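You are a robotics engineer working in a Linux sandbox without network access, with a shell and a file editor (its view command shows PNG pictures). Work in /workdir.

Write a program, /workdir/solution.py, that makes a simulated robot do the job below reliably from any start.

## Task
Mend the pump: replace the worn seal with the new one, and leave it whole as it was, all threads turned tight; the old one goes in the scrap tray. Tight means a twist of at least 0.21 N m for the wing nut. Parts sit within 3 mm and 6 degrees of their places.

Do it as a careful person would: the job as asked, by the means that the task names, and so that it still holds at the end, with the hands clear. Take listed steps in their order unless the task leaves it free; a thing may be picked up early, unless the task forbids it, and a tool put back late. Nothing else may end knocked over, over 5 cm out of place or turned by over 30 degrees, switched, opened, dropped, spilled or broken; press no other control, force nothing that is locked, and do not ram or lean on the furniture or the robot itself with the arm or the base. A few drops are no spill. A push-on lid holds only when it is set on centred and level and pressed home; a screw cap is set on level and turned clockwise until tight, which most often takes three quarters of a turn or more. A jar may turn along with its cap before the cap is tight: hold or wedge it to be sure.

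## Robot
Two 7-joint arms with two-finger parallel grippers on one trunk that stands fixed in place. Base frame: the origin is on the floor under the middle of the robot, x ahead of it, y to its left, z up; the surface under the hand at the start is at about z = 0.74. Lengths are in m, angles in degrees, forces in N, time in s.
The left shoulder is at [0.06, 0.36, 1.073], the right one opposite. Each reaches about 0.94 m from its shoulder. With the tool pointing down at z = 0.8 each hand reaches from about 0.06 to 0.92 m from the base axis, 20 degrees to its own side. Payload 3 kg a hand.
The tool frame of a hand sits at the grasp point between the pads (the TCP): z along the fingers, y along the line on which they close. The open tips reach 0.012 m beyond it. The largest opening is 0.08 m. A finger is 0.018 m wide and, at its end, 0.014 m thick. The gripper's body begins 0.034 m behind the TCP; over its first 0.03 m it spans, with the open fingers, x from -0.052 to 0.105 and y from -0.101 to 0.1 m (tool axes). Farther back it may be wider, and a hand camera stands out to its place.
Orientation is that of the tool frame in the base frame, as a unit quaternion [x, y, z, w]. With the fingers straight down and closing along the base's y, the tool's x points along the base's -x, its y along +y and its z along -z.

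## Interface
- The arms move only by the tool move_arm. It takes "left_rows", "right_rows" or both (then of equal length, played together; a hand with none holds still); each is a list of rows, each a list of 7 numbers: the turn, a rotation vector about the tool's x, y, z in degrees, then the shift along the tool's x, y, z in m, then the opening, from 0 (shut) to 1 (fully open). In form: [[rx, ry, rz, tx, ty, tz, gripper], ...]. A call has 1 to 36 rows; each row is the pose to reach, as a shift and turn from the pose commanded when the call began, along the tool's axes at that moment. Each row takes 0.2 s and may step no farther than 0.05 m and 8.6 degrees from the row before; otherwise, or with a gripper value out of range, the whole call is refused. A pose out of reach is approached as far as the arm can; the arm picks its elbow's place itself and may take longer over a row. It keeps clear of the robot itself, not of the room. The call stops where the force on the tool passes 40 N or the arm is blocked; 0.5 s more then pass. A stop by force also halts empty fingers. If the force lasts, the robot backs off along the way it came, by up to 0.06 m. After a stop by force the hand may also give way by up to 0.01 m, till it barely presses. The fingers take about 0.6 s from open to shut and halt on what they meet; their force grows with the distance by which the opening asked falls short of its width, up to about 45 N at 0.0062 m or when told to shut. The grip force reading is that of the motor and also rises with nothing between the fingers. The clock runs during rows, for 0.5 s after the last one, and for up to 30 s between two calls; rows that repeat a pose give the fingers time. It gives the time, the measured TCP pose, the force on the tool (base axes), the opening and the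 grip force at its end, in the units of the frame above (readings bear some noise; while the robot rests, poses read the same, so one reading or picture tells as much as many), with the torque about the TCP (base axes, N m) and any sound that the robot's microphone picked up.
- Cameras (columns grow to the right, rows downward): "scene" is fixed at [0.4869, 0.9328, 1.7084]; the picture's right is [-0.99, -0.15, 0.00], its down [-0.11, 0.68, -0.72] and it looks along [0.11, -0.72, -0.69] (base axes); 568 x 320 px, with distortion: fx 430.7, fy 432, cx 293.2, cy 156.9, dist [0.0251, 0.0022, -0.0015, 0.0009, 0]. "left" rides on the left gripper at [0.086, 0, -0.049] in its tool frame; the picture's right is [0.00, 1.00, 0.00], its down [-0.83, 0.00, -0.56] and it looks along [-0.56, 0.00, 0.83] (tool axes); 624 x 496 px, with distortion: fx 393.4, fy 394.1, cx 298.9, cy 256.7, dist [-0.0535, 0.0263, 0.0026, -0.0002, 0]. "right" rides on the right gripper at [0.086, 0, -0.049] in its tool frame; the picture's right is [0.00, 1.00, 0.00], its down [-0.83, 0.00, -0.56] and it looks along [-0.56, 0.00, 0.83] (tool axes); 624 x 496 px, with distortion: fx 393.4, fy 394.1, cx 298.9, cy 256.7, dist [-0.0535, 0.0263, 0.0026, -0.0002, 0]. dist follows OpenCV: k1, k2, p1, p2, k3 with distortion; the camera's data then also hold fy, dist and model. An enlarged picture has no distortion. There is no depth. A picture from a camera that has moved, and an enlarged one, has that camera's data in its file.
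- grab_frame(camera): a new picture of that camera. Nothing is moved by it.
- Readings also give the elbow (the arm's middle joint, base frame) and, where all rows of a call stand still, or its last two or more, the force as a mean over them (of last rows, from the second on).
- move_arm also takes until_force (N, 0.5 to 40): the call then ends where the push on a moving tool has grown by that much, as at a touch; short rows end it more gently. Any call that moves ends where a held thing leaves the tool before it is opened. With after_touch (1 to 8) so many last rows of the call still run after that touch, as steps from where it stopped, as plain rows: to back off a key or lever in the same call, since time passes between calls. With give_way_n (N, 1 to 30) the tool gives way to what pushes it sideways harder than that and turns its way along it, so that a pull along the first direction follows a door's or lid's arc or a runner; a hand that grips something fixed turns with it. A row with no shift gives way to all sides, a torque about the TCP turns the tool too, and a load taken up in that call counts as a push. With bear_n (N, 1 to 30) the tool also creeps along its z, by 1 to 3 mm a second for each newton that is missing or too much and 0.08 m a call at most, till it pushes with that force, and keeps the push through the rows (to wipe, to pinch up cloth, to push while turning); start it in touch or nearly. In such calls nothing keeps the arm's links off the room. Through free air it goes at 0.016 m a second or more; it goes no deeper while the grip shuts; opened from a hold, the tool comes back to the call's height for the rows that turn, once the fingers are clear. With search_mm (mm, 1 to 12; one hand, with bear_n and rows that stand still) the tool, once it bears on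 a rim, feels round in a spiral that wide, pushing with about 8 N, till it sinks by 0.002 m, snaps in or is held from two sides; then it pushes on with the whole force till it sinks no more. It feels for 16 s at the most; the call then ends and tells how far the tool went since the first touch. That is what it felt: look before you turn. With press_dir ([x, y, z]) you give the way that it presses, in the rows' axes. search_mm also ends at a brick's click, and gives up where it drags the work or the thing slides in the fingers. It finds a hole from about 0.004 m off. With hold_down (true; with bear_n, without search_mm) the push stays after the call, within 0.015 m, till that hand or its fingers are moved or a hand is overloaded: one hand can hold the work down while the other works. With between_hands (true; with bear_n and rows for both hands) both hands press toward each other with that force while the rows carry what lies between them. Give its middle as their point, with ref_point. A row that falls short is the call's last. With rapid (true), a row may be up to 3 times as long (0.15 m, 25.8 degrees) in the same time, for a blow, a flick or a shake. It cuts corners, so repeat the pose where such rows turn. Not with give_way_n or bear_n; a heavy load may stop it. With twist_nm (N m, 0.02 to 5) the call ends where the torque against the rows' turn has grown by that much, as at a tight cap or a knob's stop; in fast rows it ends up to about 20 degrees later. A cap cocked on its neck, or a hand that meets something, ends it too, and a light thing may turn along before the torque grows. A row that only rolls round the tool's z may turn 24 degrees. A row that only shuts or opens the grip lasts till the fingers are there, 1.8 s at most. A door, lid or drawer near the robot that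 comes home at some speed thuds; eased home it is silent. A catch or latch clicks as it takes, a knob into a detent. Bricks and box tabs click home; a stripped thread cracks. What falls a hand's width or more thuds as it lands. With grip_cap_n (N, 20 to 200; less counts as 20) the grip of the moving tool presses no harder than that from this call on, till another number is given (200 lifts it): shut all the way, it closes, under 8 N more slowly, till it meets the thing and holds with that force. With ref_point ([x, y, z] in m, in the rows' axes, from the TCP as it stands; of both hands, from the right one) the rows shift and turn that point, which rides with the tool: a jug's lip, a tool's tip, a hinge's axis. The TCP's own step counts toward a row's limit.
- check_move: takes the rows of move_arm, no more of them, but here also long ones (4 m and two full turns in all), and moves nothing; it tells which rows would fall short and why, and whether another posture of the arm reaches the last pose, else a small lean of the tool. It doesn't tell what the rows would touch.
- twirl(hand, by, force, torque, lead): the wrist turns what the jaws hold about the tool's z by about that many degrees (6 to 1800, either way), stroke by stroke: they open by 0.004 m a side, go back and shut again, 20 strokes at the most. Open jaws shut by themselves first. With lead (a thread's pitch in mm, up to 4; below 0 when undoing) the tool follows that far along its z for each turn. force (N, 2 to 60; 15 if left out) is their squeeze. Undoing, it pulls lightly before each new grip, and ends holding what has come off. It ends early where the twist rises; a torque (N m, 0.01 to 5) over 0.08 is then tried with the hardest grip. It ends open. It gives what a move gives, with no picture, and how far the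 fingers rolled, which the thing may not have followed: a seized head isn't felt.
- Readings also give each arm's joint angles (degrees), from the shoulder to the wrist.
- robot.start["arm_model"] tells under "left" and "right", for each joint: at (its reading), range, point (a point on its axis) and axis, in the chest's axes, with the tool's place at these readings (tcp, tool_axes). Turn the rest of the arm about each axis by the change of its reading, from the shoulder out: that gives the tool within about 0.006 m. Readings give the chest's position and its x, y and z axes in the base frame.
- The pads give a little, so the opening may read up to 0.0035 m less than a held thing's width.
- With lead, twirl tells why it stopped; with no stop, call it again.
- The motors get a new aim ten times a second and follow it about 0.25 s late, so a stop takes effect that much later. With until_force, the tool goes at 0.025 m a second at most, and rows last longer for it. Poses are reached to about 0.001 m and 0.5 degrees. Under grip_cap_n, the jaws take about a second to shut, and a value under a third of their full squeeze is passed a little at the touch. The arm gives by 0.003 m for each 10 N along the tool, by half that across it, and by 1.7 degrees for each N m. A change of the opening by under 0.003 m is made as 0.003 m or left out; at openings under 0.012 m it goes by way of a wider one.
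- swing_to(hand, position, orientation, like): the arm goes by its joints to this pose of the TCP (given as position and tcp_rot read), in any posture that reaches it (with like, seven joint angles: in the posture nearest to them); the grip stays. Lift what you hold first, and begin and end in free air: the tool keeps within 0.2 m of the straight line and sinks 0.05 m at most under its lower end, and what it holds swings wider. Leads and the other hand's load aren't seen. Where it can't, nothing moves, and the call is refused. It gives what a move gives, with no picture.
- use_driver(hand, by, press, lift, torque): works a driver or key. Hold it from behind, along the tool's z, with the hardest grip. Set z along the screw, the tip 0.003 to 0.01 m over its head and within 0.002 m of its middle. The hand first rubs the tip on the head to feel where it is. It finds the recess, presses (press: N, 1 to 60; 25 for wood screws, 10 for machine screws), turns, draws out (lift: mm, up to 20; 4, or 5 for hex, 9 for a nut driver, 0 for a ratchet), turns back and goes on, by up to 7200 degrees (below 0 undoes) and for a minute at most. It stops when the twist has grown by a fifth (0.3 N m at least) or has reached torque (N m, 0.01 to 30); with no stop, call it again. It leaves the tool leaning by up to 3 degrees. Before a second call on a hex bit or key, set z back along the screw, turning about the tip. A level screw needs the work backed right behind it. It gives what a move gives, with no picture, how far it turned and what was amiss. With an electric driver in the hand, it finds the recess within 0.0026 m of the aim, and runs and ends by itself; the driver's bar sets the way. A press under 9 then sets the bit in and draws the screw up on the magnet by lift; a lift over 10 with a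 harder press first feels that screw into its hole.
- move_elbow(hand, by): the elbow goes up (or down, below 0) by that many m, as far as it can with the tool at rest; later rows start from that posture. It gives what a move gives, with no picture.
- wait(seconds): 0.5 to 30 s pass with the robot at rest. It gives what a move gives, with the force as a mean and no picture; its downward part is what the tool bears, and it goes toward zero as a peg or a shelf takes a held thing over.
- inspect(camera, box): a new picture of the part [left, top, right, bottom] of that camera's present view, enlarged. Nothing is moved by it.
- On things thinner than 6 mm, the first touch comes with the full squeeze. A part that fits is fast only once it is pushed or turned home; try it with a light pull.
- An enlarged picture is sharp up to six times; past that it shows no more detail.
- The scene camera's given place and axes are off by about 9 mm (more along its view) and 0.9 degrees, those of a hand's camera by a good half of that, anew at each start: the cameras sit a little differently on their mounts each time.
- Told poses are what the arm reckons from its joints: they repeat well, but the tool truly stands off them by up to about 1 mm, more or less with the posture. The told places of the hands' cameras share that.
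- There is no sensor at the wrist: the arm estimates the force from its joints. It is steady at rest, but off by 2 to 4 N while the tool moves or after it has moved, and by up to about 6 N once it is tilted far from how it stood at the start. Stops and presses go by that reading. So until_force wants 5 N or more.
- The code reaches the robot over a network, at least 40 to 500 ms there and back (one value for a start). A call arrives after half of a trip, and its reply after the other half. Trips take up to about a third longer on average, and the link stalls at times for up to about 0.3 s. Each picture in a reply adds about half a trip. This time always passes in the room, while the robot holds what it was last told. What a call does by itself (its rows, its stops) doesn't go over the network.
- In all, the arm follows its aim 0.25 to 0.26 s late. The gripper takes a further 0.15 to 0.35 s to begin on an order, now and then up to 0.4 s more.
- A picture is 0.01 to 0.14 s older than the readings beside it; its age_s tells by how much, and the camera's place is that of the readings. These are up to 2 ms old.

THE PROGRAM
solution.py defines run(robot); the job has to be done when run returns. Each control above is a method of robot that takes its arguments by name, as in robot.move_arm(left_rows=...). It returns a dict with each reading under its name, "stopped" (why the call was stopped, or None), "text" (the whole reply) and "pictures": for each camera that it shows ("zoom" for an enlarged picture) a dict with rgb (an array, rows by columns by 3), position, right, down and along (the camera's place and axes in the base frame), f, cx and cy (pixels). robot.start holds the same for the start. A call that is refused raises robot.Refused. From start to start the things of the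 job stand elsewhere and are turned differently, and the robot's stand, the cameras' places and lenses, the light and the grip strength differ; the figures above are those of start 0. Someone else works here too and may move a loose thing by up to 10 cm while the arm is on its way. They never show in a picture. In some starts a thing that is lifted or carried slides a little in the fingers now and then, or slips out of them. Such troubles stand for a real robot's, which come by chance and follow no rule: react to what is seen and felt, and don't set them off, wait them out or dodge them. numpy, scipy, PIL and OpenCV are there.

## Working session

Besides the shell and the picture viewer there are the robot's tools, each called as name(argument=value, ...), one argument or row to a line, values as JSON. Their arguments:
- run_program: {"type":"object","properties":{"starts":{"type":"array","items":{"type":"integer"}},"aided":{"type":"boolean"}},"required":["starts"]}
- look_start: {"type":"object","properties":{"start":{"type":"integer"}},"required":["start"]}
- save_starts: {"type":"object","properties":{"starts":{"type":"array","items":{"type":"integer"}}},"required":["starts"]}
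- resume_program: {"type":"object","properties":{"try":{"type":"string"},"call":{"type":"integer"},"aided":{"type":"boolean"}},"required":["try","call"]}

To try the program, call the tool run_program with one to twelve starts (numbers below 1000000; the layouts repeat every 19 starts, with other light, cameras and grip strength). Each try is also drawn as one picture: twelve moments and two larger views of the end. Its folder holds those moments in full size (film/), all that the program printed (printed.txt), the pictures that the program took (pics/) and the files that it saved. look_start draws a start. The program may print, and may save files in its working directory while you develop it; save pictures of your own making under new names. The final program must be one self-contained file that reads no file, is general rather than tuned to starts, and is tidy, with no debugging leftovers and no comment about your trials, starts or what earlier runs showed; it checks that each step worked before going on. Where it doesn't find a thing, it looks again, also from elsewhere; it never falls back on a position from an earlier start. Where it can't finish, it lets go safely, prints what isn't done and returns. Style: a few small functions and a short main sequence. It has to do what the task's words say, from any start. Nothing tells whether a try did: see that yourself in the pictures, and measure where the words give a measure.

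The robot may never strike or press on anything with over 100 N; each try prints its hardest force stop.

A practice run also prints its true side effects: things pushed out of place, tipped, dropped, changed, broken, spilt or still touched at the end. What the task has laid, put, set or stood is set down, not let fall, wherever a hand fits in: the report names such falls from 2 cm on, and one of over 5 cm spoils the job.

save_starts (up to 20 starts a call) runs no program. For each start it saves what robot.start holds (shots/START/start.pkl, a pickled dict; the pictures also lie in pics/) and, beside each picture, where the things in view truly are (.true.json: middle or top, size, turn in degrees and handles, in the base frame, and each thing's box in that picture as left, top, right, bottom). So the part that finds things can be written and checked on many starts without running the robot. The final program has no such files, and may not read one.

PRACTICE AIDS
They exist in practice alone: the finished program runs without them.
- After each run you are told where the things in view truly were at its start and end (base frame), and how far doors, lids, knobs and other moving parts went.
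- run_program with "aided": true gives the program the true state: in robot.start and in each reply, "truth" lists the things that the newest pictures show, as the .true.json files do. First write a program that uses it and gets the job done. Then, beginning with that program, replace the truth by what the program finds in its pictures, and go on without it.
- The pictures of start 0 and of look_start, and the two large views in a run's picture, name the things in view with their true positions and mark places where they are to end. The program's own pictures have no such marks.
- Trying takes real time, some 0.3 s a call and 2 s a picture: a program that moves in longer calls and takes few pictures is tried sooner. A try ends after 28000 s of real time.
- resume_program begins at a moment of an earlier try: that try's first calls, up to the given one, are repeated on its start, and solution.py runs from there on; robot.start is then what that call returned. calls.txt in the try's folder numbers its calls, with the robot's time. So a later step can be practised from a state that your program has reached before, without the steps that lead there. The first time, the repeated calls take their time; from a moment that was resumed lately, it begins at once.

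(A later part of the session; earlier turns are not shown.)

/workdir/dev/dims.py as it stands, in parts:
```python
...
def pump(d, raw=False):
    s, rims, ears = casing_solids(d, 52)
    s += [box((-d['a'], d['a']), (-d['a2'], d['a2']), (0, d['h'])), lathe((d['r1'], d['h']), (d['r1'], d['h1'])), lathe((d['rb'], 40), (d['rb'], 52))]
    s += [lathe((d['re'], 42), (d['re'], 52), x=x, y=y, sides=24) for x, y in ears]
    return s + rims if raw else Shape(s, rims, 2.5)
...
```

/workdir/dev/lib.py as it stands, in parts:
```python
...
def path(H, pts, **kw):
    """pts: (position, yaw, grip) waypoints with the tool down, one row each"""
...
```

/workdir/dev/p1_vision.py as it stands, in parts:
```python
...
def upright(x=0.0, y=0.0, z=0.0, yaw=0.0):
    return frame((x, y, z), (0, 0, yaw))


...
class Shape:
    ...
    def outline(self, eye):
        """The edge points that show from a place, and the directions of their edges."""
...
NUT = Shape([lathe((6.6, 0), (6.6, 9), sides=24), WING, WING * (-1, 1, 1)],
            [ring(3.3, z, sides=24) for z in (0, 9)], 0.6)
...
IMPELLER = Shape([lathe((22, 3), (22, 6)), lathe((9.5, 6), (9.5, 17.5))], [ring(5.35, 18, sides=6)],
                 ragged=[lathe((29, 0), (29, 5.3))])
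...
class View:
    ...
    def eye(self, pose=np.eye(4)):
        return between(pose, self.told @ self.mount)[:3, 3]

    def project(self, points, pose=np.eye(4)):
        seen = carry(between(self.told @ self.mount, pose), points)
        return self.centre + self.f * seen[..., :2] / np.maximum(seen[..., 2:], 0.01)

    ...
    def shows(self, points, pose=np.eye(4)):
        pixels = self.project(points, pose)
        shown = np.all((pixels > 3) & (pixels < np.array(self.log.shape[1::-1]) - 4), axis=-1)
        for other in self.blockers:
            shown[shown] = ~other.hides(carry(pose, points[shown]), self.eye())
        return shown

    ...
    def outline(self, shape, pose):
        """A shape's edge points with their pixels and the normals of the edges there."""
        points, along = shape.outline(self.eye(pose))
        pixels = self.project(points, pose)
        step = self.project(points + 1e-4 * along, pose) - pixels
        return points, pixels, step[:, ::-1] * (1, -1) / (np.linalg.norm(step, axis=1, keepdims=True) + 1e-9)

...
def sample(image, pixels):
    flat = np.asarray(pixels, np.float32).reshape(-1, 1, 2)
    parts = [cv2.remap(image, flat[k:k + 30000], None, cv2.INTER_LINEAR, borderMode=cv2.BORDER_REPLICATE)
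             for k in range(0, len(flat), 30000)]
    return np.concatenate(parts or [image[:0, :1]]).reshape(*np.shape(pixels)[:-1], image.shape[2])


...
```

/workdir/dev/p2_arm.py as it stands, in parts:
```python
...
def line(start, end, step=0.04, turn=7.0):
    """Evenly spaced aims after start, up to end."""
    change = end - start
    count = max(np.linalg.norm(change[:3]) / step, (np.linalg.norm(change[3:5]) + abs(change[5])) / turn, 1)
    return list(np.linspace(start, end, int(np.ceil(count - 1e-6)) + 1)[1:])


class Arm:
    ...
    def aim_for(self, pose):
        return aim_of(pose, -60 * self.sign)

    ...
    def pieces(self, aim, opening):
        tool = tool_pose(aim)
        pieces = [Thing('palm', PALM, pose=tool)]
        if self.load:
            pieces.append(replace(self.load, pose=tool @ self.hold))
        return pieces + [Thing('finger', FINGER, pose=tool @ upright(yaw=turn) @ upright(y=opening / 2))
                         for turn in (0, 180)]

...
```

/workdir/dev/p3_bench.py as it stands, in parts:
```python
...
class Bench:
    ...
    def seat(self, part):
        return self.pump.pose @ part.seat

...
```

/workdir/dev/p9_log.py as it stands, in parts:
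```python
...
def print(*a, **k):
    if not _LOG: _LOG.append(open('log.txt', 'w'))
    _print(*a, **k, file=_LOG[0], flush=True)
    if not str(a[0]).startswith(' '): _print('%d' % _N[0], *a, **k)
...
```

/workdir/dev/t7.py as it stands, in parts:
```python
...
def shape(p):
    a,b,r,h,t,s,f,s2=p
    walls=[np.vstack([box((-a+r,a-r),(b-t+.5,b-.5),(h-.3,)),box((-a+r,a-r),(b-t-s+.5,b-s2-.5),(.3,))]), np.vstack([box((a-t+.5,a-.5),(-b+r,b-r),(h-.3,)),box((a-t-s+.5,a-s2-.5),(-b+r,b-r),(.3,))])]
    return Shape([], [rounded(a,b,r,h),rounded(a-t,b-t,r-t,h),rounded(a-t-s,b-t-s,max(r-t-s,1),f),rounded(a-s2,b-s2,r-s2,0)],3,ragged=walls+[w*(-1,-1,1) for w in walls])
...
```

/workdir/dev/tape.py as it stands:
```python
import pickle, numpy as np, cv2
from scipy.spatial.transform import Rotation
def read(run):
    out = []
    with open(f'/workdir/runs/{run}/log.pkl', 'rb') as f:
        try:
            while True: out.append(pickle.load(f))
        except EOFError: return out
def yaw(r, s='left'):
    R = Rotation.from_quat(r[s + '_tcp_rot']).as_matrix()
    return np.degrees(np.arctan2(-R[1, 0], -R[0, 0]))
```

View /tmp/m.png

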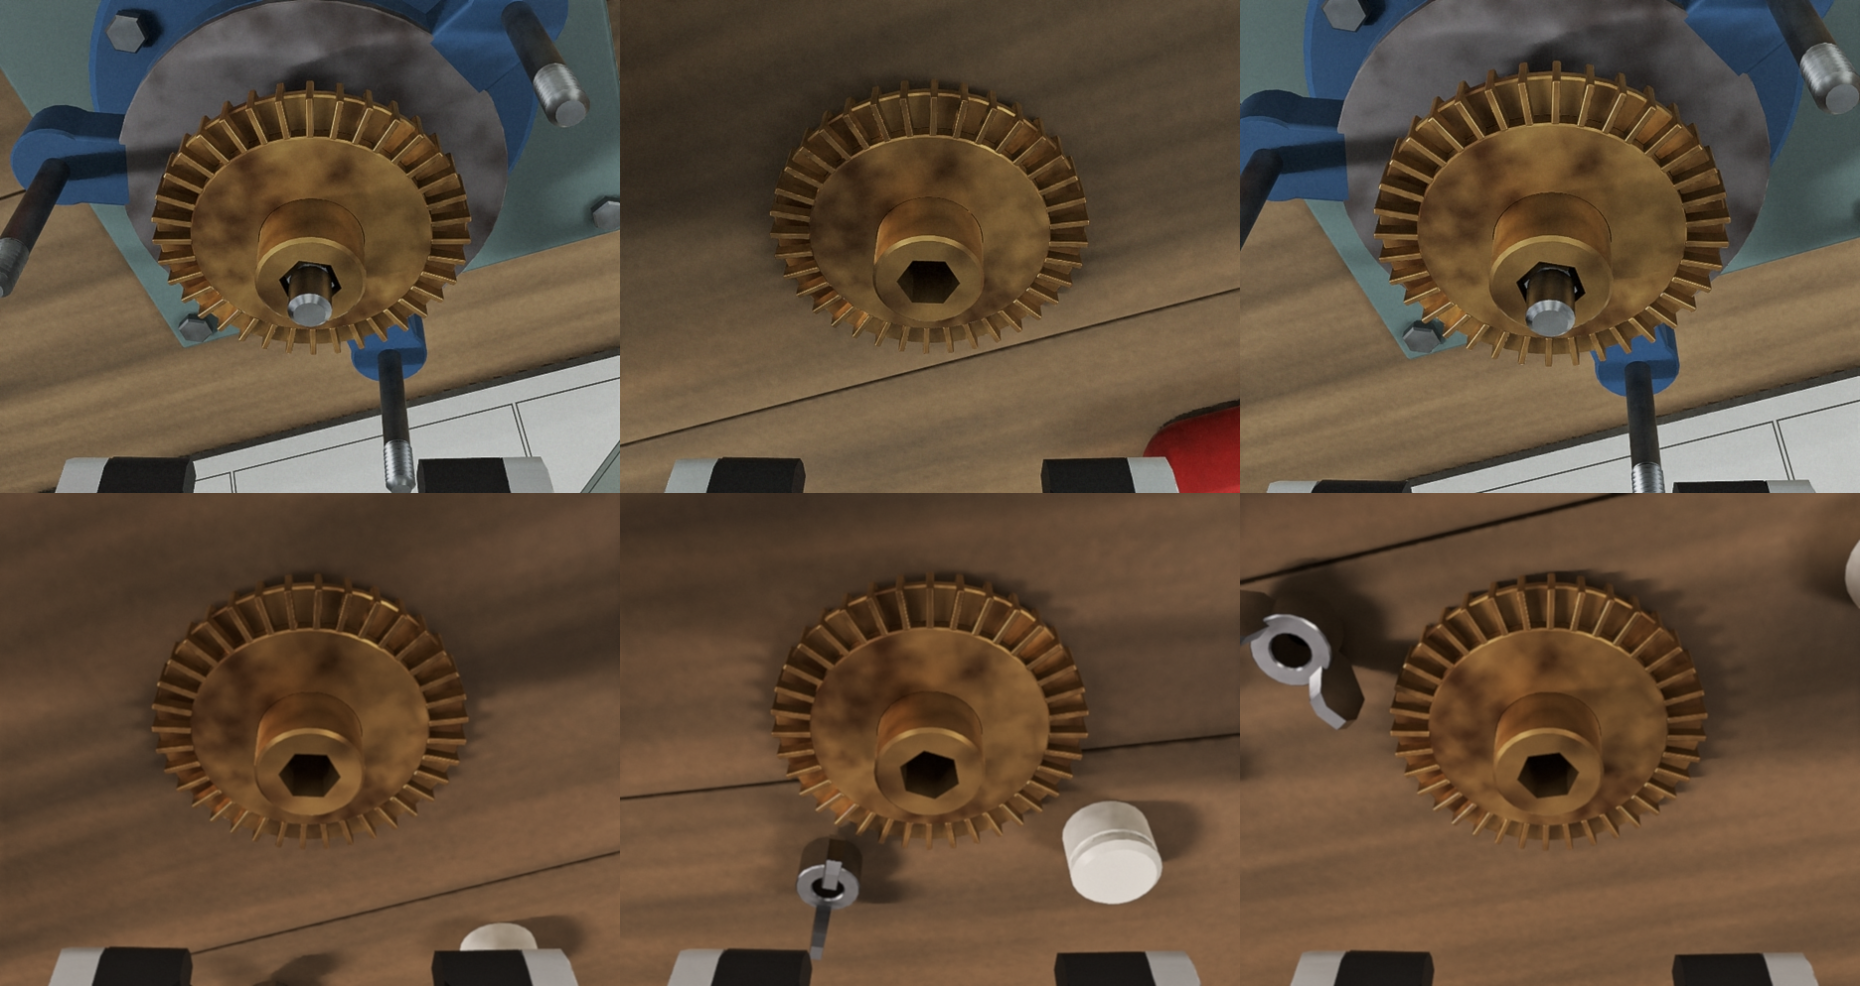

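```bash
cd /workdir; cat dev/spots.py; cat >> dev/tape.py <<'E'

import re
G = {}
def load(extra=''):
    src = ''.join(open('/workdir/dev/' + f).read() for f in ('p1_vision.py', 'p2_arm.py', 'p3_bench.py', 'p4_job.py')) + extra
    exec(src, G); return G
def pic(p): return {**p, 'rgb': cv2.imdecode(p['rgb'], 1)}
class Run:
    """Views of a run, made as the program makes them."""
    def __init__(self, run):
        self.t = read(run); self.log = open(f'/workdir/runs/{run}/log.txt').read()
        st = dict(self.t[0][2]); st['pictures'] = {c: pic(p) for c, p in st['pictures'].items()}
        self.start = st
        class R: start = st
        self.bench = G['Bench'](R)
        m = re.findall(r'calib \[(.*?)\] yaw (\S+) tilt \S+ mount \[(.*?)\] \[(.*?)\]', self.log)
        f = lambda s: np.array(s.split(), float)
        self.bench.left.mount = G['frame'](f(m[1][2]) / 1000, f(m[1][3])); self.bench.right.mount = G['frame'](f(m[-1][2]) / 1000, f(m[-1][3]))
        self.bench.pump.pose = G['upright'](*f(m[1][0]), float(m[1][1])); self.bench.height = f(m[1][0])[2]
    def view(self, n, blockers=()):
        side = self.t[n][1]['camera']; arm = getattr(self.bench, side)
        arm.reply = next(r for name, k, r in self.t[n::-1] if side + '_position' in r)
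        _, *own = arm.pieces(arm.aim_for(arm.pose()), arm.read('finger_gap'))
        v = G['View'](pic(self.t[n][2]['pictures']['zoom']), arm.mount, [*blockers, *own])
        v.told[:3, 3] = (arm.pose() @ arm.lens.told)[:3, 3]
        v.truth = self.t[n][2].get('truth') or []; v.tool = arm.pose()
        return v
    def spots(self, pat):
        for m in re.finditer(r'(\d+) spot (%s) span (\S+) agree (\S+) \[(.*?)\] yaw (\S+) tilt (\S+).*?(?:TRUE (\[.*?\]) yaw (\S+) .*)?$' % pat, self.log, re.M):
            yield int(m[1]), m[2], G['upright'](*np.array(m[5].split(), float), float(m[6])), float(m[4]), m[9] and float(m[9])
def overlay(v, shape, pose, k=2):
    im = np.clip(np.exp(v.log) - 12, 0, 255).astype(np.uint8)[..., ::-1]
    im = cv2.resize(im, None, fx=k, fy=k, interpolation=cv2.INTER_CUBIC)
    pts, px, _ = v.outline(shape, pose)
    for p, s in zip(px, v.shows(pts, pose)): cv2.circle(im, tuple(np.round((p + .5) * k - .5).astype(int).tolist()), 1, (0, 255, 0) if s else (0, 0, 255), -1)
    return im
def mont(ims, cols=3, w=620):
    ims = [cv2.resize(i, (w, int(w * .795)), interpolation=cv2.INTER_AREA) for i in ims]
    while len(ims) % cols: ims.append(ims[0] * 0)
    cv2.imwrite('/tmp/m.png', np.vstack([np.hstack(ims[k:k + cols]) for k in range(0, len(ims), cols)]))
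E
cat > /tmp/a.py <<'E'
import sys; sys.path.insert(0,'/workdir/dev')
from tape import *
globals().update(load())
ims=[]
for run, ns in (('037_start4', (186,227)), ('037_start0', (219,)), ('037_start1', (194,))):
    R = Run(run)
    for n, name, pose, ag, ty in R.spots('impeller'):
        if n in ns:
            im = overlay(R.view(n), IMPELLER, pose, 3); h, w = im.shape[:2]
            ims.append(im[h//4+100:3*h//4+100, w//4:3*w//4])
mont(ims, 2, 800)
E
python3 /tmp/a.py
```

```text
"""spots(run) -> list of (call, name, view, prior pose, found pose), and the bench; replays a tape offline"""
import sys, os, io, contextlib
src = ''.join(open('/workdir/dev/' + f).read() for f in ('p1_vision.py', 'p2_arm.py', 'p3_bench.py', 'p4_job.py', 'p9_log.py'))
exec(compile(src, 'solution', 'exec'))
def overlay(v, items, name, z=1.5):
    im = cv2.resize((np.exp(v.log)-12).round().clip(0,255).astype(np.uint8)[:, :, ::-1].copy(), None, fx=z, fy=z, interpolation=cv2.INTER_CUBIC)
    for (shape, pose), col in zip(items, [(0, 255, 0), (255, 0, 255), (0, 255, 255), (0, 255, 255)]):
        pts, px, _ = v.outline(shape, pose)
        for p in px[v.shows(pts,pose)]: cv2.circle(im, (int(((p[0] + .5) * z - .5) * 16), int(((p[1] + .5) * z - .5) * 16)), 24, col, -1, cv2.LINE_AA, 4)
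    cv2.imwrite('/tmp/rp/' + name + '.png', im)
def views(run):
    """call -> View for each inspect of a tape, with the mounts that the run printed"""
    import re
    L = _read('/workdir/runs/' + run); txt = ''.join(open(f).read() for f in ['/workdir/runs/' + run + '/' + n for n in ('log.txt', 'printed.txt')] if os.path.exists(f))
    cal = [np.array(' '.join(m).split(), float) for m in re.findall(r'mount \[(.*?)\] \[(.*?)\]', txt)]
    mounts = {'left': frame(cal[1][:3] / 1000, cal[1][3:]), 'right': frame(cal[2][:3] / 1000, cal[2][3:])}
    class R: pass
    dec = lambda r: {**r, 'pictures': {c: {**p, 'rgb': cv2.imdecode(p['rgb'], 1)} for c, p in r.get('pictures', {}).items()}}
    robot = R(); robot.start = dec(L[0][2]); arms = {s: Arm(robot, s) for s in mounts}; out = {}
    for i, (n, k, r) in enumerate(L):
        if n == 'inspect':
            a = arms[k['camera']]; a.mount = mounts[a.side]; robot.inspect = lambda **k: dec(r)
            out[i] = a.look(); out[i].tool = a.pose(); out[i].truth = r.get('truth')
        elif 'left_position' in r:
            for a in arms.values():
                if a.side + '_rows' in k or k.get('hand') == a.side: a.reply = r
    return out
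os.makedirs('/tmp/rp', exist_ok=True)
def spots(run, pattern):
    """(call, span, agreement, pose) of each logged spot whose name matches"""
    import re
    out = []
    for m in re.finditer(r'(\d+) spot (%s) span (\S+) agree (\S+) \[(.*?)\] yaw (\S+)' % pattern, open('/workdir/runs/' + run + '/log.txt').read()):
        out.append((int(m[1]), float(m[3]), float(m[4]), upright(*np.array(m[5].split(), float), float(m[6]))))
    return out
def save(v, name):
    cv2.imwrite('/tmp/rp/' + name + '.png', (np.exp(v.log)-12).round().clip(0,255).astype(np.uint8)[:,:,::-1]); return '/tmp/rp/' + name + '.png'
print = _print
```

View /tmp/m.png

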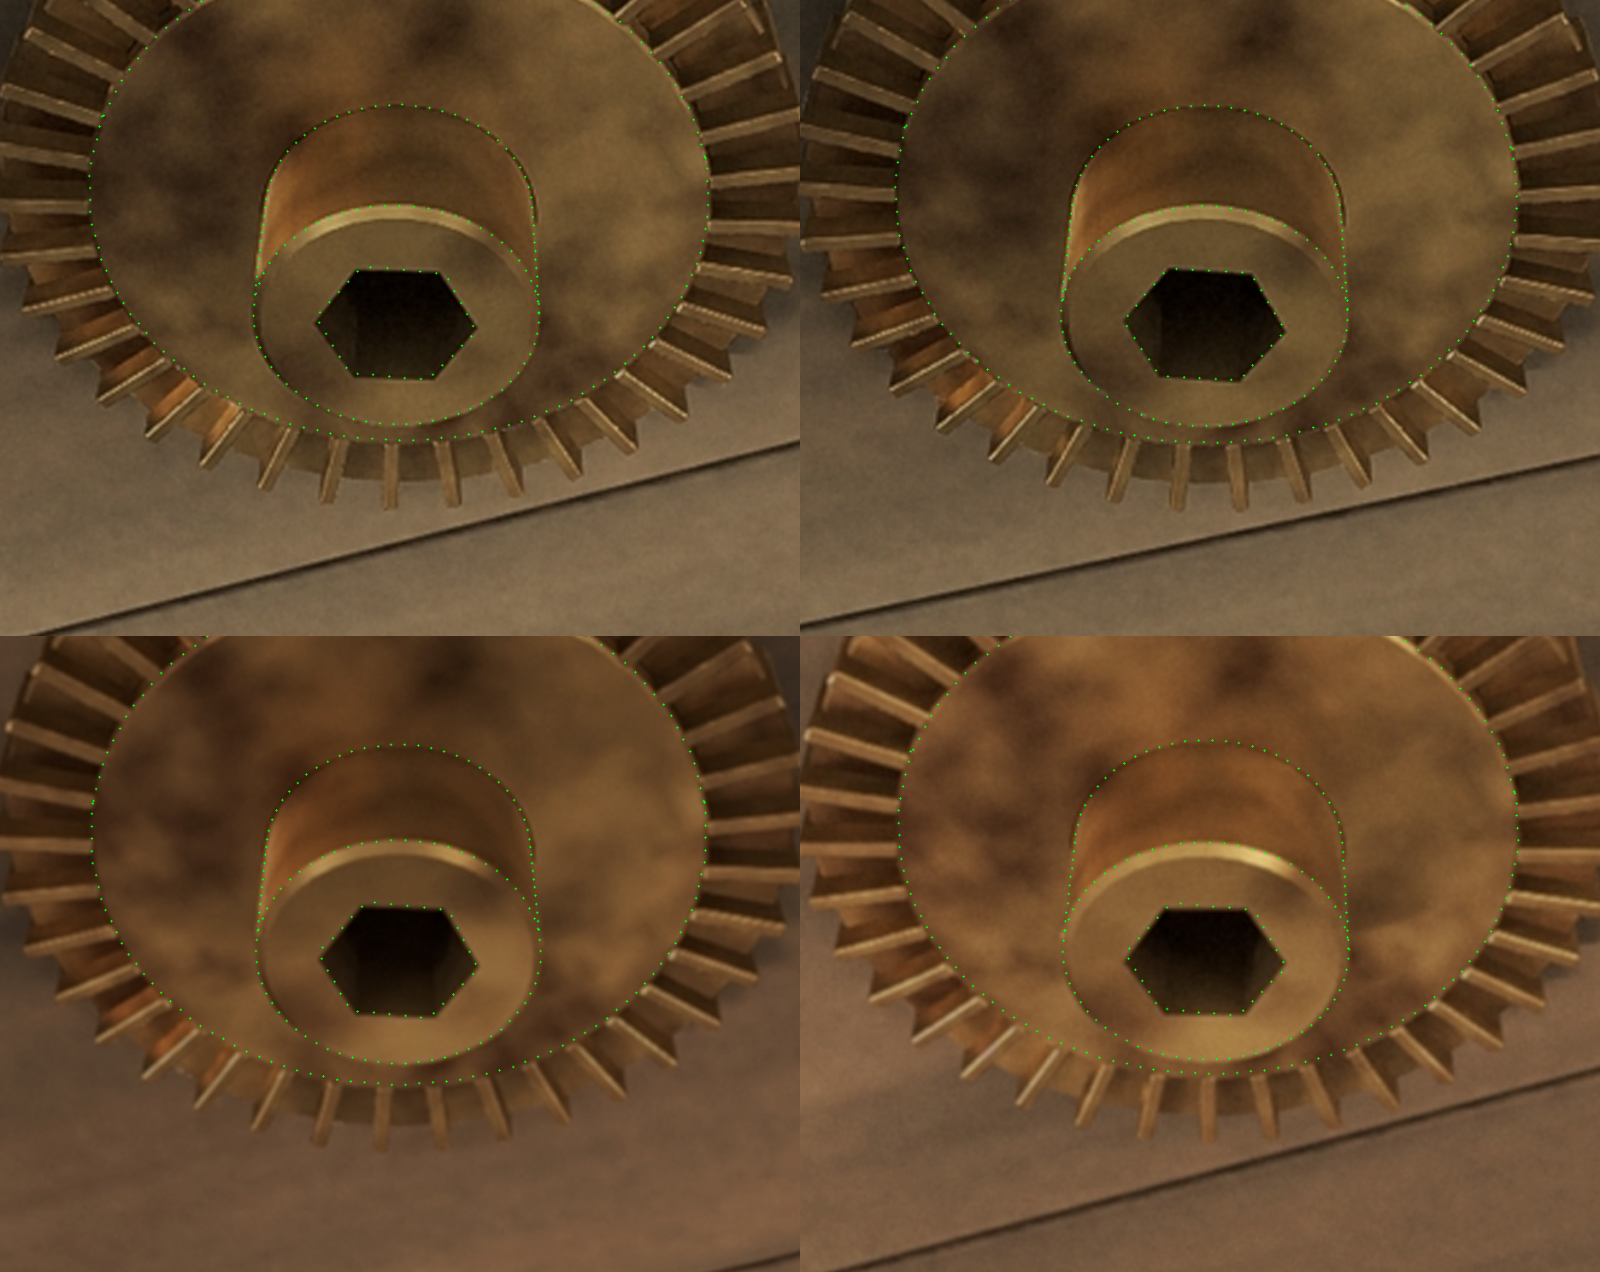

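```bash
cd /workdir; cat > dev/held.py <<'E'
"""Per carry: the true offset of the held thing from the TCP over the calls (aided runs)"""
import sys; sys.path.insert(0,'/workdir/dev')
from tape import *
for run in sys.argv[1:]:
    t = read(run); print(run); seq = []
    for n, (name, k, r) in enumerate(t):
        if name != 'move_arm': continue
        s = 'left' if 'left_rows' in k else 'right'
        p = np.array(r[s + '_position']); held = k[s + '_rows'][-1][6] == 0
        c = [x for x in r.get('truth') or [] if 'centre' in x and np.linalg.norm(np.array(x['centre']) - p) < .03 and abs(min(x['size'][:2]) - r[s + '_finger_gap']) < (.004 if x['size'][0] < .04 else .09)]
        if held and c and r[s + '_finger_gap'] > .008:
            x = min(c, key=lambda x: np.linalg.norm(np.array(x['centre']) - p))
            seq.append((n, x['name'], (np.array(x['centre']) - p) * 1000, x['tilt'], (x['yaw'] - yaw(r, s) + 180) % 360 - 180))
        elif seq:
            d = np.array([q[2] for q in seq]); 
            if len(seq) < 9 and len(seq) > 2: print(seq[0][0], seq[-1][0], seq[-1][1], 'dz', d[:, 2].round(1), 'dxy', np.hypot(d[:, 0], d[:, 1]).max().round(1), 'tilt', max(q[3] for q in seq), 'yaw', [round(q[4]) for q in seq], 'DROP' if held else '')
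            seq = []
E
python3 dev/held.py 037_start0; awk '$1>=412 && $1<=416' runs/037_start0/log.txt | cut -c1-170;  awk '$1>=264 && $1<=324' runs/037_start0/log.txt | cut -c1-250
```

```text
037_start0
184 188 three eared casing dz [-18.8 -19.4 -19.4 -19.5 -19.3] dxy 1.2 tilt 0 yaw [-72, -71, -71, -72, -72] 
197 200 impeller retainer dz [-8.9 -8.4 -8.2 -7.8] dxy 0.5 tilt 1 yaw [-68, -68, -68, -68] 
209 216 vaned impeller dz [-12.6 -12.9 -12.4 -12.4 -12.  -12.7 -12.7] dxy 0.7 tilt 1 yaw [-62, -62, -62, -62, -63, -63, -63] 
225 228 worn seal dz [-9.3 -9.3 -9.2 -9. ] dxy 0.6 tilt 0 yaw [-69, -69, -69, -69] 
237 240 worn seal dz [-9.5 -9.2 -9.7 -9.5] dxy 0.5 tilt 0 yaw [-60, -60, -61, -61] 
257 262 new seal dz [-8.4 -8.3 -8.3 -8.3 -8.5] dxy 0.7 tilt 0 yaw [144, 144, 143, 143, 144] 
328 333 vaned impeller dz [-12.2 -11.3 -11.4 -11.5 -11.7] dxy 1.0 tilt 0 yaw [-50, -50, -50, -50, -50] 
363 371 three eared casing dz [-19.  -18.9 -18.8 -18.8 -18.4 -18.9 -19.6 -19. ] dxy 1.3 tilt 1 yaw [-72, -72, -72, -72, -72, -72, -72, -72] 
385 393 three eared casing dz [-19.  -19.4 -19.  -19.8 -19.1 -19.4 -19.8 -19.5] dxy 3.7 tilt 1 yaw [-72, -72, -72, -72, -72, -72, -72, -72] 
407 413 three eared casing dz [-19.3 -18.7 -19.8 -19.8 -19.1 -19.5] dxy 0.9 tilt 0 yaw [-72, -72, -72, -72, -72, -70] 
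  412 978s l lower<slide_on n18 [0.6754 0.1598 0.8751] [  0.3  -0.2 -19.1] F [-1.2, -1.3, -7.3] Tz 0.36 gap 0.0324  stopped in row 9 (left hand): the force on the tool ch
  413 981s l lower<slide_on n13 [0.6753 0.16   0.8425] [ -0.   -0.1 -20.5] F [3.1, 0.0, -1.7] Tz 0.64 gap 0.0328  
  414 983s l grip<let_go n2 [0.6753 0.1599 0.8426] [ -0.   -0.1 -20.5] F [-0.5, 0.2, 1.6] Tz 0.28 gap 0.0437  
  415 985s l let_go<leave n3 [0.6749 0.1597 0.8919] [ -0.2   0.3 -21. ] F [-0.5, -0.1, 1.2] Tz 0.13 gap 0.0437  
    416 spot casing span 0.004 agree 0.59 [0.6748 0.1598 0.7918] yaw -0.7 tilt 0 moved [-0.3 -0.   0. ] TRUE [0.676, 0.16, 0.823] yaw -91.0 tilt 0
  264 722s l let_go<leave n3 [0.6753 0.1599 0.854 ] [  0.1  -0.1 -20.2] F [0.2, -0.6, 0.3] Tz 0.12 gap 0.0339  
    265 spot new seal span 0.004 agree 0.83 [0.6754 0.1596 0.7888] yaw 12.5 tilt 0 moved [ 0.2 -0.2  0. ] TRUE [0.676, 0.16, 0.796] yaw 124.0 tilt 0
  266 727s l travel<take n10 [0.4155 0.2397 0.8117] [  0.1  -0.2 -17.6] F [-0.2, 0.6, 0.4] Tz 0.22 gap 0.0289  
    267 spot impeller span 0.008 agree 0.61 [0.4154 0.2393 0.7398] yaw 3.6 tilt 0 moved [ 0.  -0.2  0. ] TRUE [0.415, 0.24, 0.749] yaw -83.0 tilt 0
  268 729s l settle<take n2 [0.4159 0.2393 0.7839] [ -0.   -0.1 -16.6] F [-0.6, 1.2, -0.4] Tz 0.27 gap 0.0289  
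  269 swing err [ 0.3 -0.2  0.6] 
  270 733s l lower<take n9 [0.4156 0.2393 0.7611] [  0.    0.  -16.6] F [-0.9, -0.4, 0.4] Tz 0.24 gap 0.0289  
  271 734s l grip<take n2 [0.4156 0.2393 0.7611] [  0.    0.  -16.6] F [-1.0, -0.5, 0.5] Tz 0.23 gap 0.0183  
  272 736s l pick<fetch n3 [0.4151 0.2399 0.7862] [  0.    0.  -16.6] F [-0.2, 0.7, -1.5] Tz 0.16 gap 0.0183  
  273 738s l travel<bring n17 [0.499  0.2139 0.7881] [  0.2   0.4 -17.6] F [0.0, 0.6, 0.1] Tz 0.11 gap 0.0  stopped in row 5 (left hand): the held thing left the tool; the commanded pose is now the measured one
  273 hunt impeller from [0.4988 0.214  0.7666] yaw 2.4 tilt 0
  274 740s l travel<lookout n9 [0.424  0.214  0.9901] [ 0.1  0.1 -0.1] F [0.8, 0.4, -0.7] Tz 0.2 gap 0.08  
    287 scan impeller span 0.12 tiles 12: 0.58 [0.4603 0.2263 0.7398] yaw 2.7 tilt 1; 0.55 [0.4602 0.2263 0.7398] yaw -5.8 tilt 1;
  288 755s l travel<lookout n14 [0.449  0.1831 0.9299] [ 0.   0.2 74.8] F [-0.3, -1.1, 1.4] Tz 0.15 gap 0.08  
    289 confirm impeller [0.46   0.2263 0.7405] yaw 2.4 tilt 0 [0.57 0.6 ] TRUE [0.46, 0.226, 0.749] yaw -88.0 tilt 0
  290 761s l travel<take n15 [0.4598 0.2265 0.8115] [ 0.2  0.1 -7.5] F [0.4, 0.9, 1.2] Tz 0.2 gap 0.0296  
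    291 spot impeller span 0.008 agree 0.63 [0.4603 0.2259 0.7398] yaw 2.5 tilt 0 moved [ 0.3 -0.4  0. ] TRUE [0.46, 0.226, 0.749] yaw -88.0 tilt 0
  292 763s l settle<take n2 [0.4597 0.2264 0.7831] [ 0.2  0.1 -7.5] F [0.0, -0.3, 2.0] Tz 0.15 gap 0.0296  
  293 swing err [-0.6  0.5 -0.1] 
  294 767s l lower<take n9 [0.4602 0.226  0.7616] [ 0.2  0.1 -7.5] F [0.6, 1.2, 0.3] Tz 0.2 gap 0.0296  
  295 769s l grip<take n2 [0.4602 0.226  0.7615] [ 0.2  0.1 -7.5] F [0.7, 1.4, 0.5] Tz 0.2 gap 0.0179  
  296 770s l pick<fetch n3 [0.4599 0.2258 0.7864] [ 0.2  0.1 -7.5] F [0.3, 0.4, -1.6] Tz 0.08 gap 0.0179  
  297 772s l travel<bring n16 [0.5534 0.1971 0.7919] [-0.2  0.1 -8.6] F [-0.4, -0.8, 0.7] Tz 0.1 gap 0.0  stopped in row 6 (left hand): the held thing left the tool; the commanded pose is now the measured one
  297 hunt impeller from [0.5534 0.197  0.7704] yaw 1.4 tilt 0
  298 775s l travel<lookout n9 [0.4785 0.1972 0.9902] [ 0.   0.2 -0.1] F [0.2, 1.2, 0.6] Tz 0.24 gap 0.0796  
    320 scan impeller span 0.12 tiles 21: 0.60 [0.5115 0.1956 0.7398] yaw 20.1 tilt 1;
  321 798s l travel<lookout n14 [0.5005 0.1519 0.9296] [ 0.   0.2 75. ] F [-0.2, 0.5, 0.9] Tz 0.18 gap 0.0796  
    322 confirm impeller [0.5112 0.1956 0.74  ] yaw 26.9 tilt 0 [0.61 0.58] TRUE [0.511, 0.195, 0.749] yaw -64.0 tilt 0
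  323 805s l travel<take n16 [0.5114 0.1961 0.8118] [  0.    0.3 -13.2] F [-0.8, 0.4, 0.2] Tz 0.21 gap 0.0289  
    324 spot impeller span 0.008 agree 0.64 [0.5118 0.1952 0.7398] yaw 26.2 tilt 0 moved [ 0.5 -0.4  0. ] TRUE [0.511, 0.195, 0.749] yaw -64.0 tilt 0
```

```bash
cd /workdir; grep -h "spot wing" runs/037_start{0,1,4,9}/log.txt | awk '{print $9}' | sort | uniq -c | tr '\n' ' '; grep -h "spot worn" runs/037_start{0,1,9}/log.txt | cut -c1-130; cat > /tmp/a.py <<'E'
import sys; sys.path.insert(0,'/workdir/dev')
from tape import *
globals().update(load())
ims=[]
for run in ('037_start4', '037_start0', '037_start9', '037_start1'):
    R = Run(run); b = R.bench
    cas = replace(b.things['casing'], pose=b.seat(b.things['casing']))
    k = 0
    for n, name, pose, ag, ty in R.spots('wing nut .'):
        if ag < .45 and k < 3:
            k += 1
            im = overlay(R.view(n, [b.pump, cas]), NUT, pose, 1.5); h, w = im.shape[:2]
            cv2.putText(im, f'{run} {n} {ag}', (10, 40), 0, 1.2, (255, 255, 255), 2)
            ims.append(im)
mont(ims[:9], 3, 620)
E
python3 /tmp/a.py
```

```text
      1 0.01       1 0.37       1 0.39       1 0.40       3 0.41       6 0.42       3 0.43       1 0.44       2 0.45       1 0.46       3 0.47       1 0.48       3 0.49       2 0.50       1 0.52       3 0.53       6 0.54       3 0.55       2 0.56       8 0.57       5 0.58       4 0.59       2 0.60       1 0.61       1 0.62       2 0.63       1 0.64       2 0.65       1 0.66       2 0.67       1 0.70     213 spot worn seal span 0.004 agree 0.78 [0.675  0.1597 0.7888] yaw 3.3 tilt 0 moved [-0.2 -0.1  0. ] TRUE [0.675, 0.16, 0.796
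    221 spot worn seal span 0.008 agree 0.75 [0.675  0.1596 0.7888] yaw -2.0 tilt 0 moved [ 0.1 -0.1  0. ] TRUE [0.675, 0.16, 0.79
    231 spot worn seal span 0.008 agree 0.64 [0.4347 0.1598 0.7398] yaw -2.3 tilt 0 moved [-0.5  0.3  0. ] TRUE [0.435, 0.16, 0.74
    233 spot worn seal span 0.008 agree 0.63 [0.4346 0.1598 0.7398] yaw -9.1 tilt 0 moved [-0.   0.1  0. ] TRUE [0.435, 0.16, 0.74
    243 spot worn seal span 0.008 agree 0.72 [0.7235 0.0078 0.7438] yaw 2.6 tilt 0 moved [-0.4 -0.3  0. ] TRUE [0.724, 0.008, 0.75
    147 spot worn seal span 0.004 agree 0.73 [0.7745 0.16   0.7885] yaw -1.5 tilt 0 moved [-0.   0.4  0. ] TRUE [0.775, 0.16, 0.79
    154 spot worn seal span 0.008 agree 0.71 [0.7747 0.1598 0.7885] yaw 8.2 tilt 0 moved [ 0.2 -0.2  0. ] TRUE [0.775, 0.16, 0.796
    165 spot worn seal span 0.008 agree 0.62 [0.515  0.2214 0.7395] yaw 2.1 tilt 0 moved [-0.1  1.7  0. ] TRUE [0.516, 0.221, 0.74
    167 spot worn seal span 0.008 agree 0.63 [0.515  0.2214 0.7395] yaw 1.4 tilt 0 moved [ 0. -0.  0.] TRUE [0.516, 0.221, 0.747] 
    177 spot worn seal span 0.008 agree 0.70 [0.6739 0.0286 0.7435] yaw 21.0 tilt 0 moved [ 0.1 -0.   0. ] TRUE [0.675, 0.029, 0.7
    213 spot worn seal span 0.004 agree 0.66 [0.6248 0.1097 0.7889] yaw 3.5 tilt 0 moved [-0.3 -0.   0. ] TRUE [0.625, 0.11, 0.796
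    224 spot worn seal span 0.008 agree 0.70 [0.6251 0.1101 0.7889] yaw 2.8 tilt 0 moved [0.2 0.4 0. ] TRUE [0.625, 0.11, 0.796] y
    234 spot worn seal span 0.008 agree 0.64 [0.3651 0.0487 0.7399] yaw -2.1 tilt 0 moved [-0.3 -0.8  0. ] TRUE [0.365, 0.049, 0.7
    236 spot worn seal span 0.008 agree 0.63 [0.3654 0.0488 0.7399] yaw -1.2 tilt 0 moved [0.3 0.1 0. ] TRUE [0.365, 0.049, 0.747]
    246 spot worn seal span 0.008 agree 0.66 [ 0.6162 -0.05    0.7439] yaw 14.5 tilt 0 moved [-0.3 -0.1  0. ] TRUE [0.616, -0.05, 
```

View /tmp/m.png

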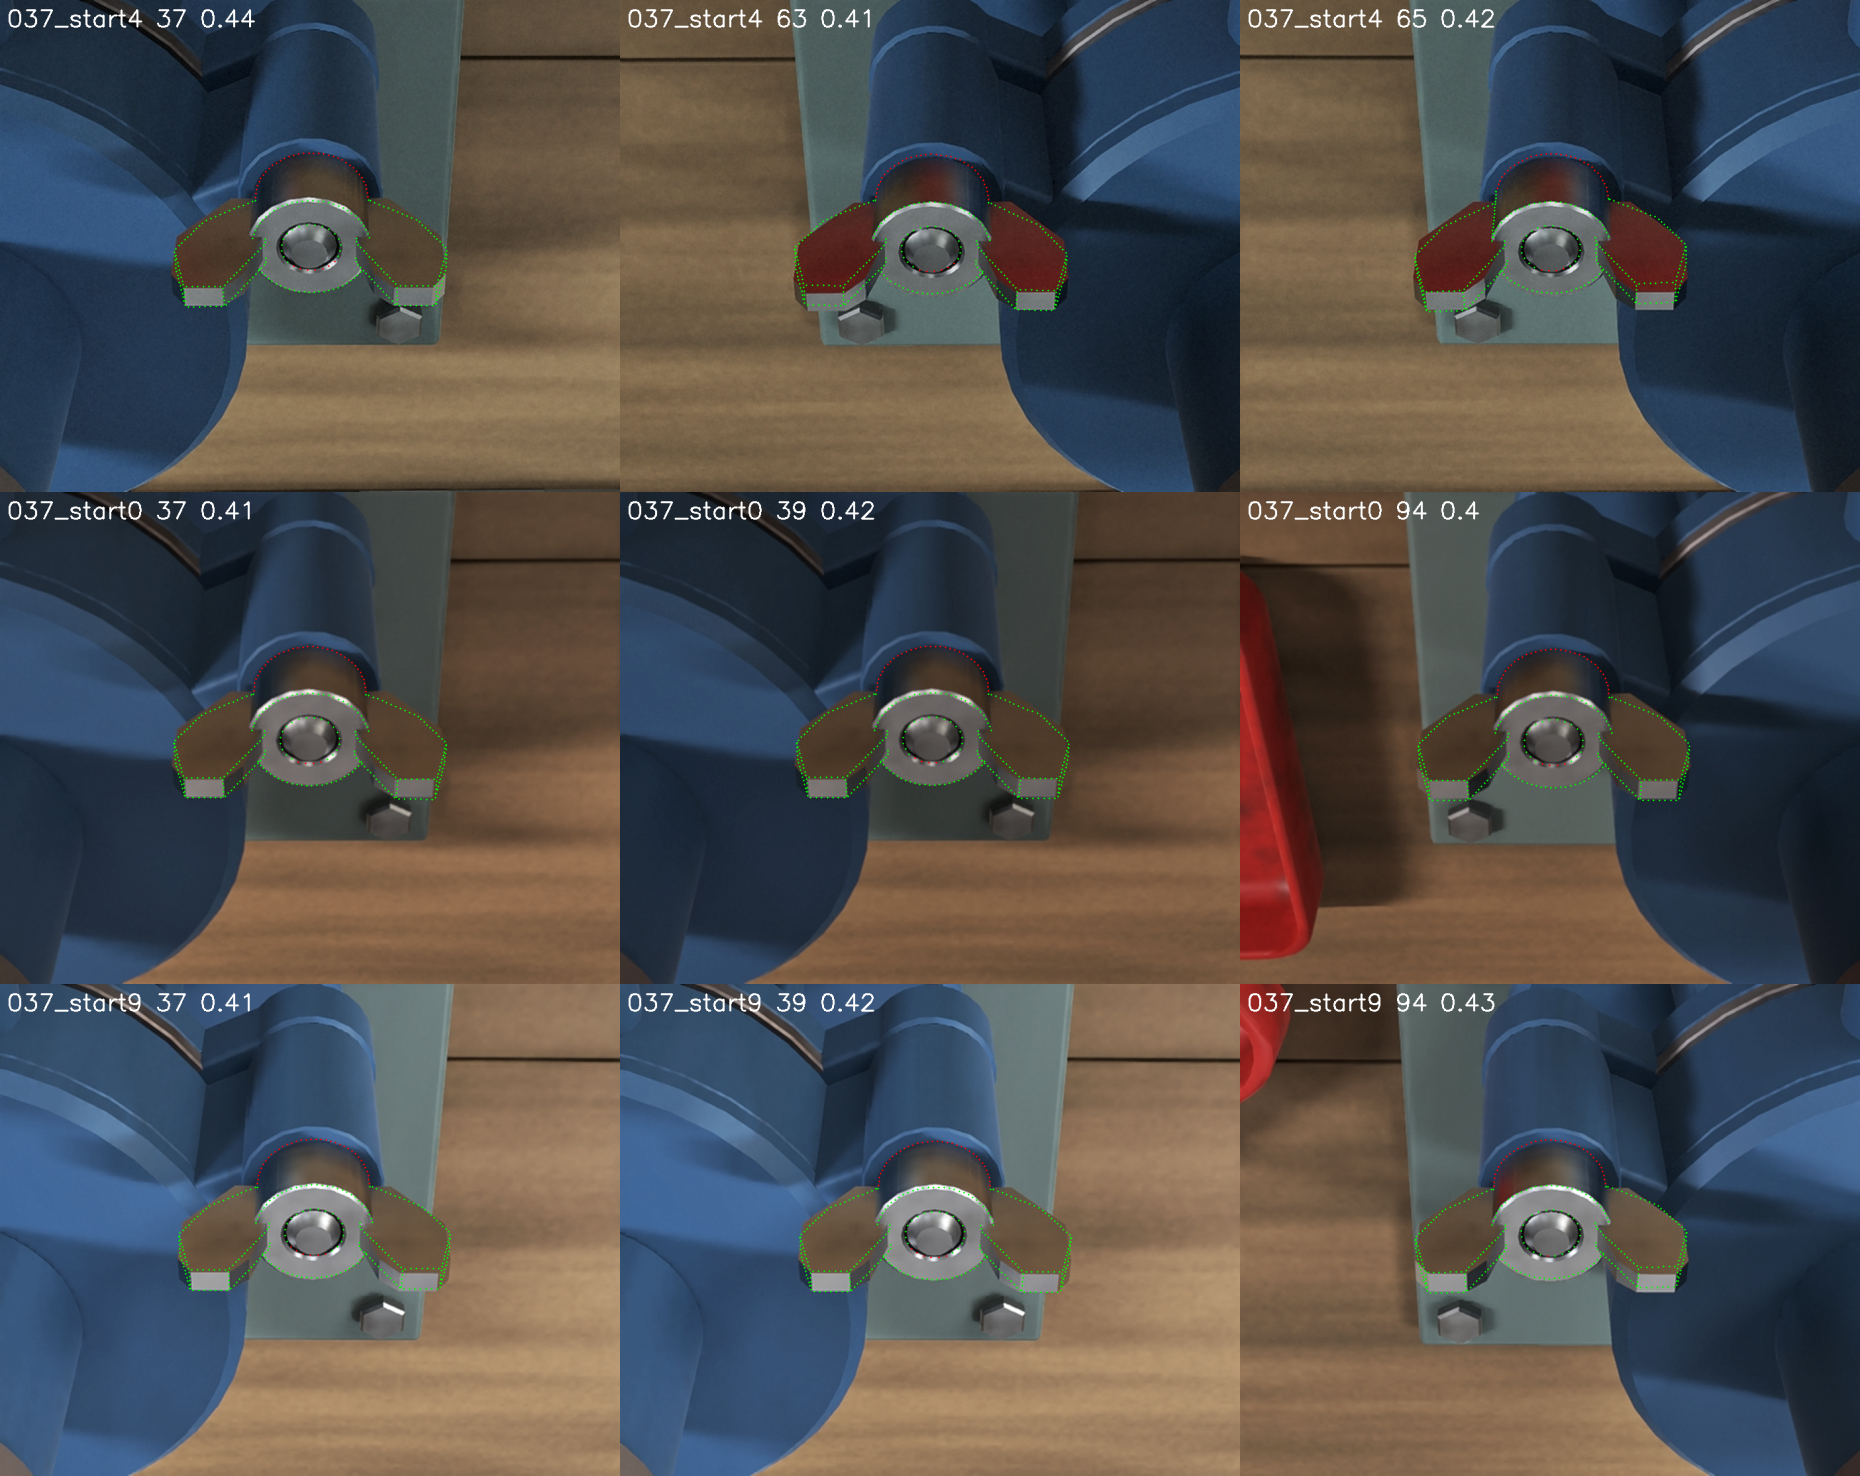

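```bash
cd /workdir; cat > /tmp/a.py <<'E'
import sys; sys.path.insert(0,'/workdir/dev')
from tape import *
globals().update(load())
ims=[]
for run, n, k in (('037_start4', 63, 2), ('037_start0', 37, 1), ('037_start9', 37, 1)):
    R = Run(run); b = R.bench
    pose = b.seat(b.things[f'wing nut {k}']) @ upright(yaw=-90)
    v = R.view(n)
    s = 40; xs, zs = np.meshgrid(np.arange(-17*s, 17*s)/s, np.arange(19*s, -1*s, -1)/s)
    side = np.sign(v.eye(pose)[1])
    pts = np.dstack([xs, xs*0 + 1.4*side, zs]) / 1000
    im = np.clip((np.exp(sample(v.log, v.project(pts.reshape(-1,3), pose)))-12)*1.6,0,255).astype(np.uint8).reshape(*xs.shape,3)[...,::-1].copy()
    for x in range(-16,17,2): cv2.line(im, ((x+17)*s,0), ((x+17)*s,20*s), (0,255,255), 1); cv2.putText(im, str(x), ((x+17)*s+2,14), 0, .55, (255,255,255), 1)
    for z in range(0,19,2): cv2.line(im, (0,(19-z)*s), (34*s,(19-z)*s), (0,255,255), 1); cv2.putText(im, str(z), (2,(19-z)*s-2), 0, .55, (255,255,255), 1)
    ims.append(im)
cv2.imwrite('/tmp/m.png', np.vstack(ims[:2]))
E
python3 /tmp/a.py
```

```text
(no output)
```

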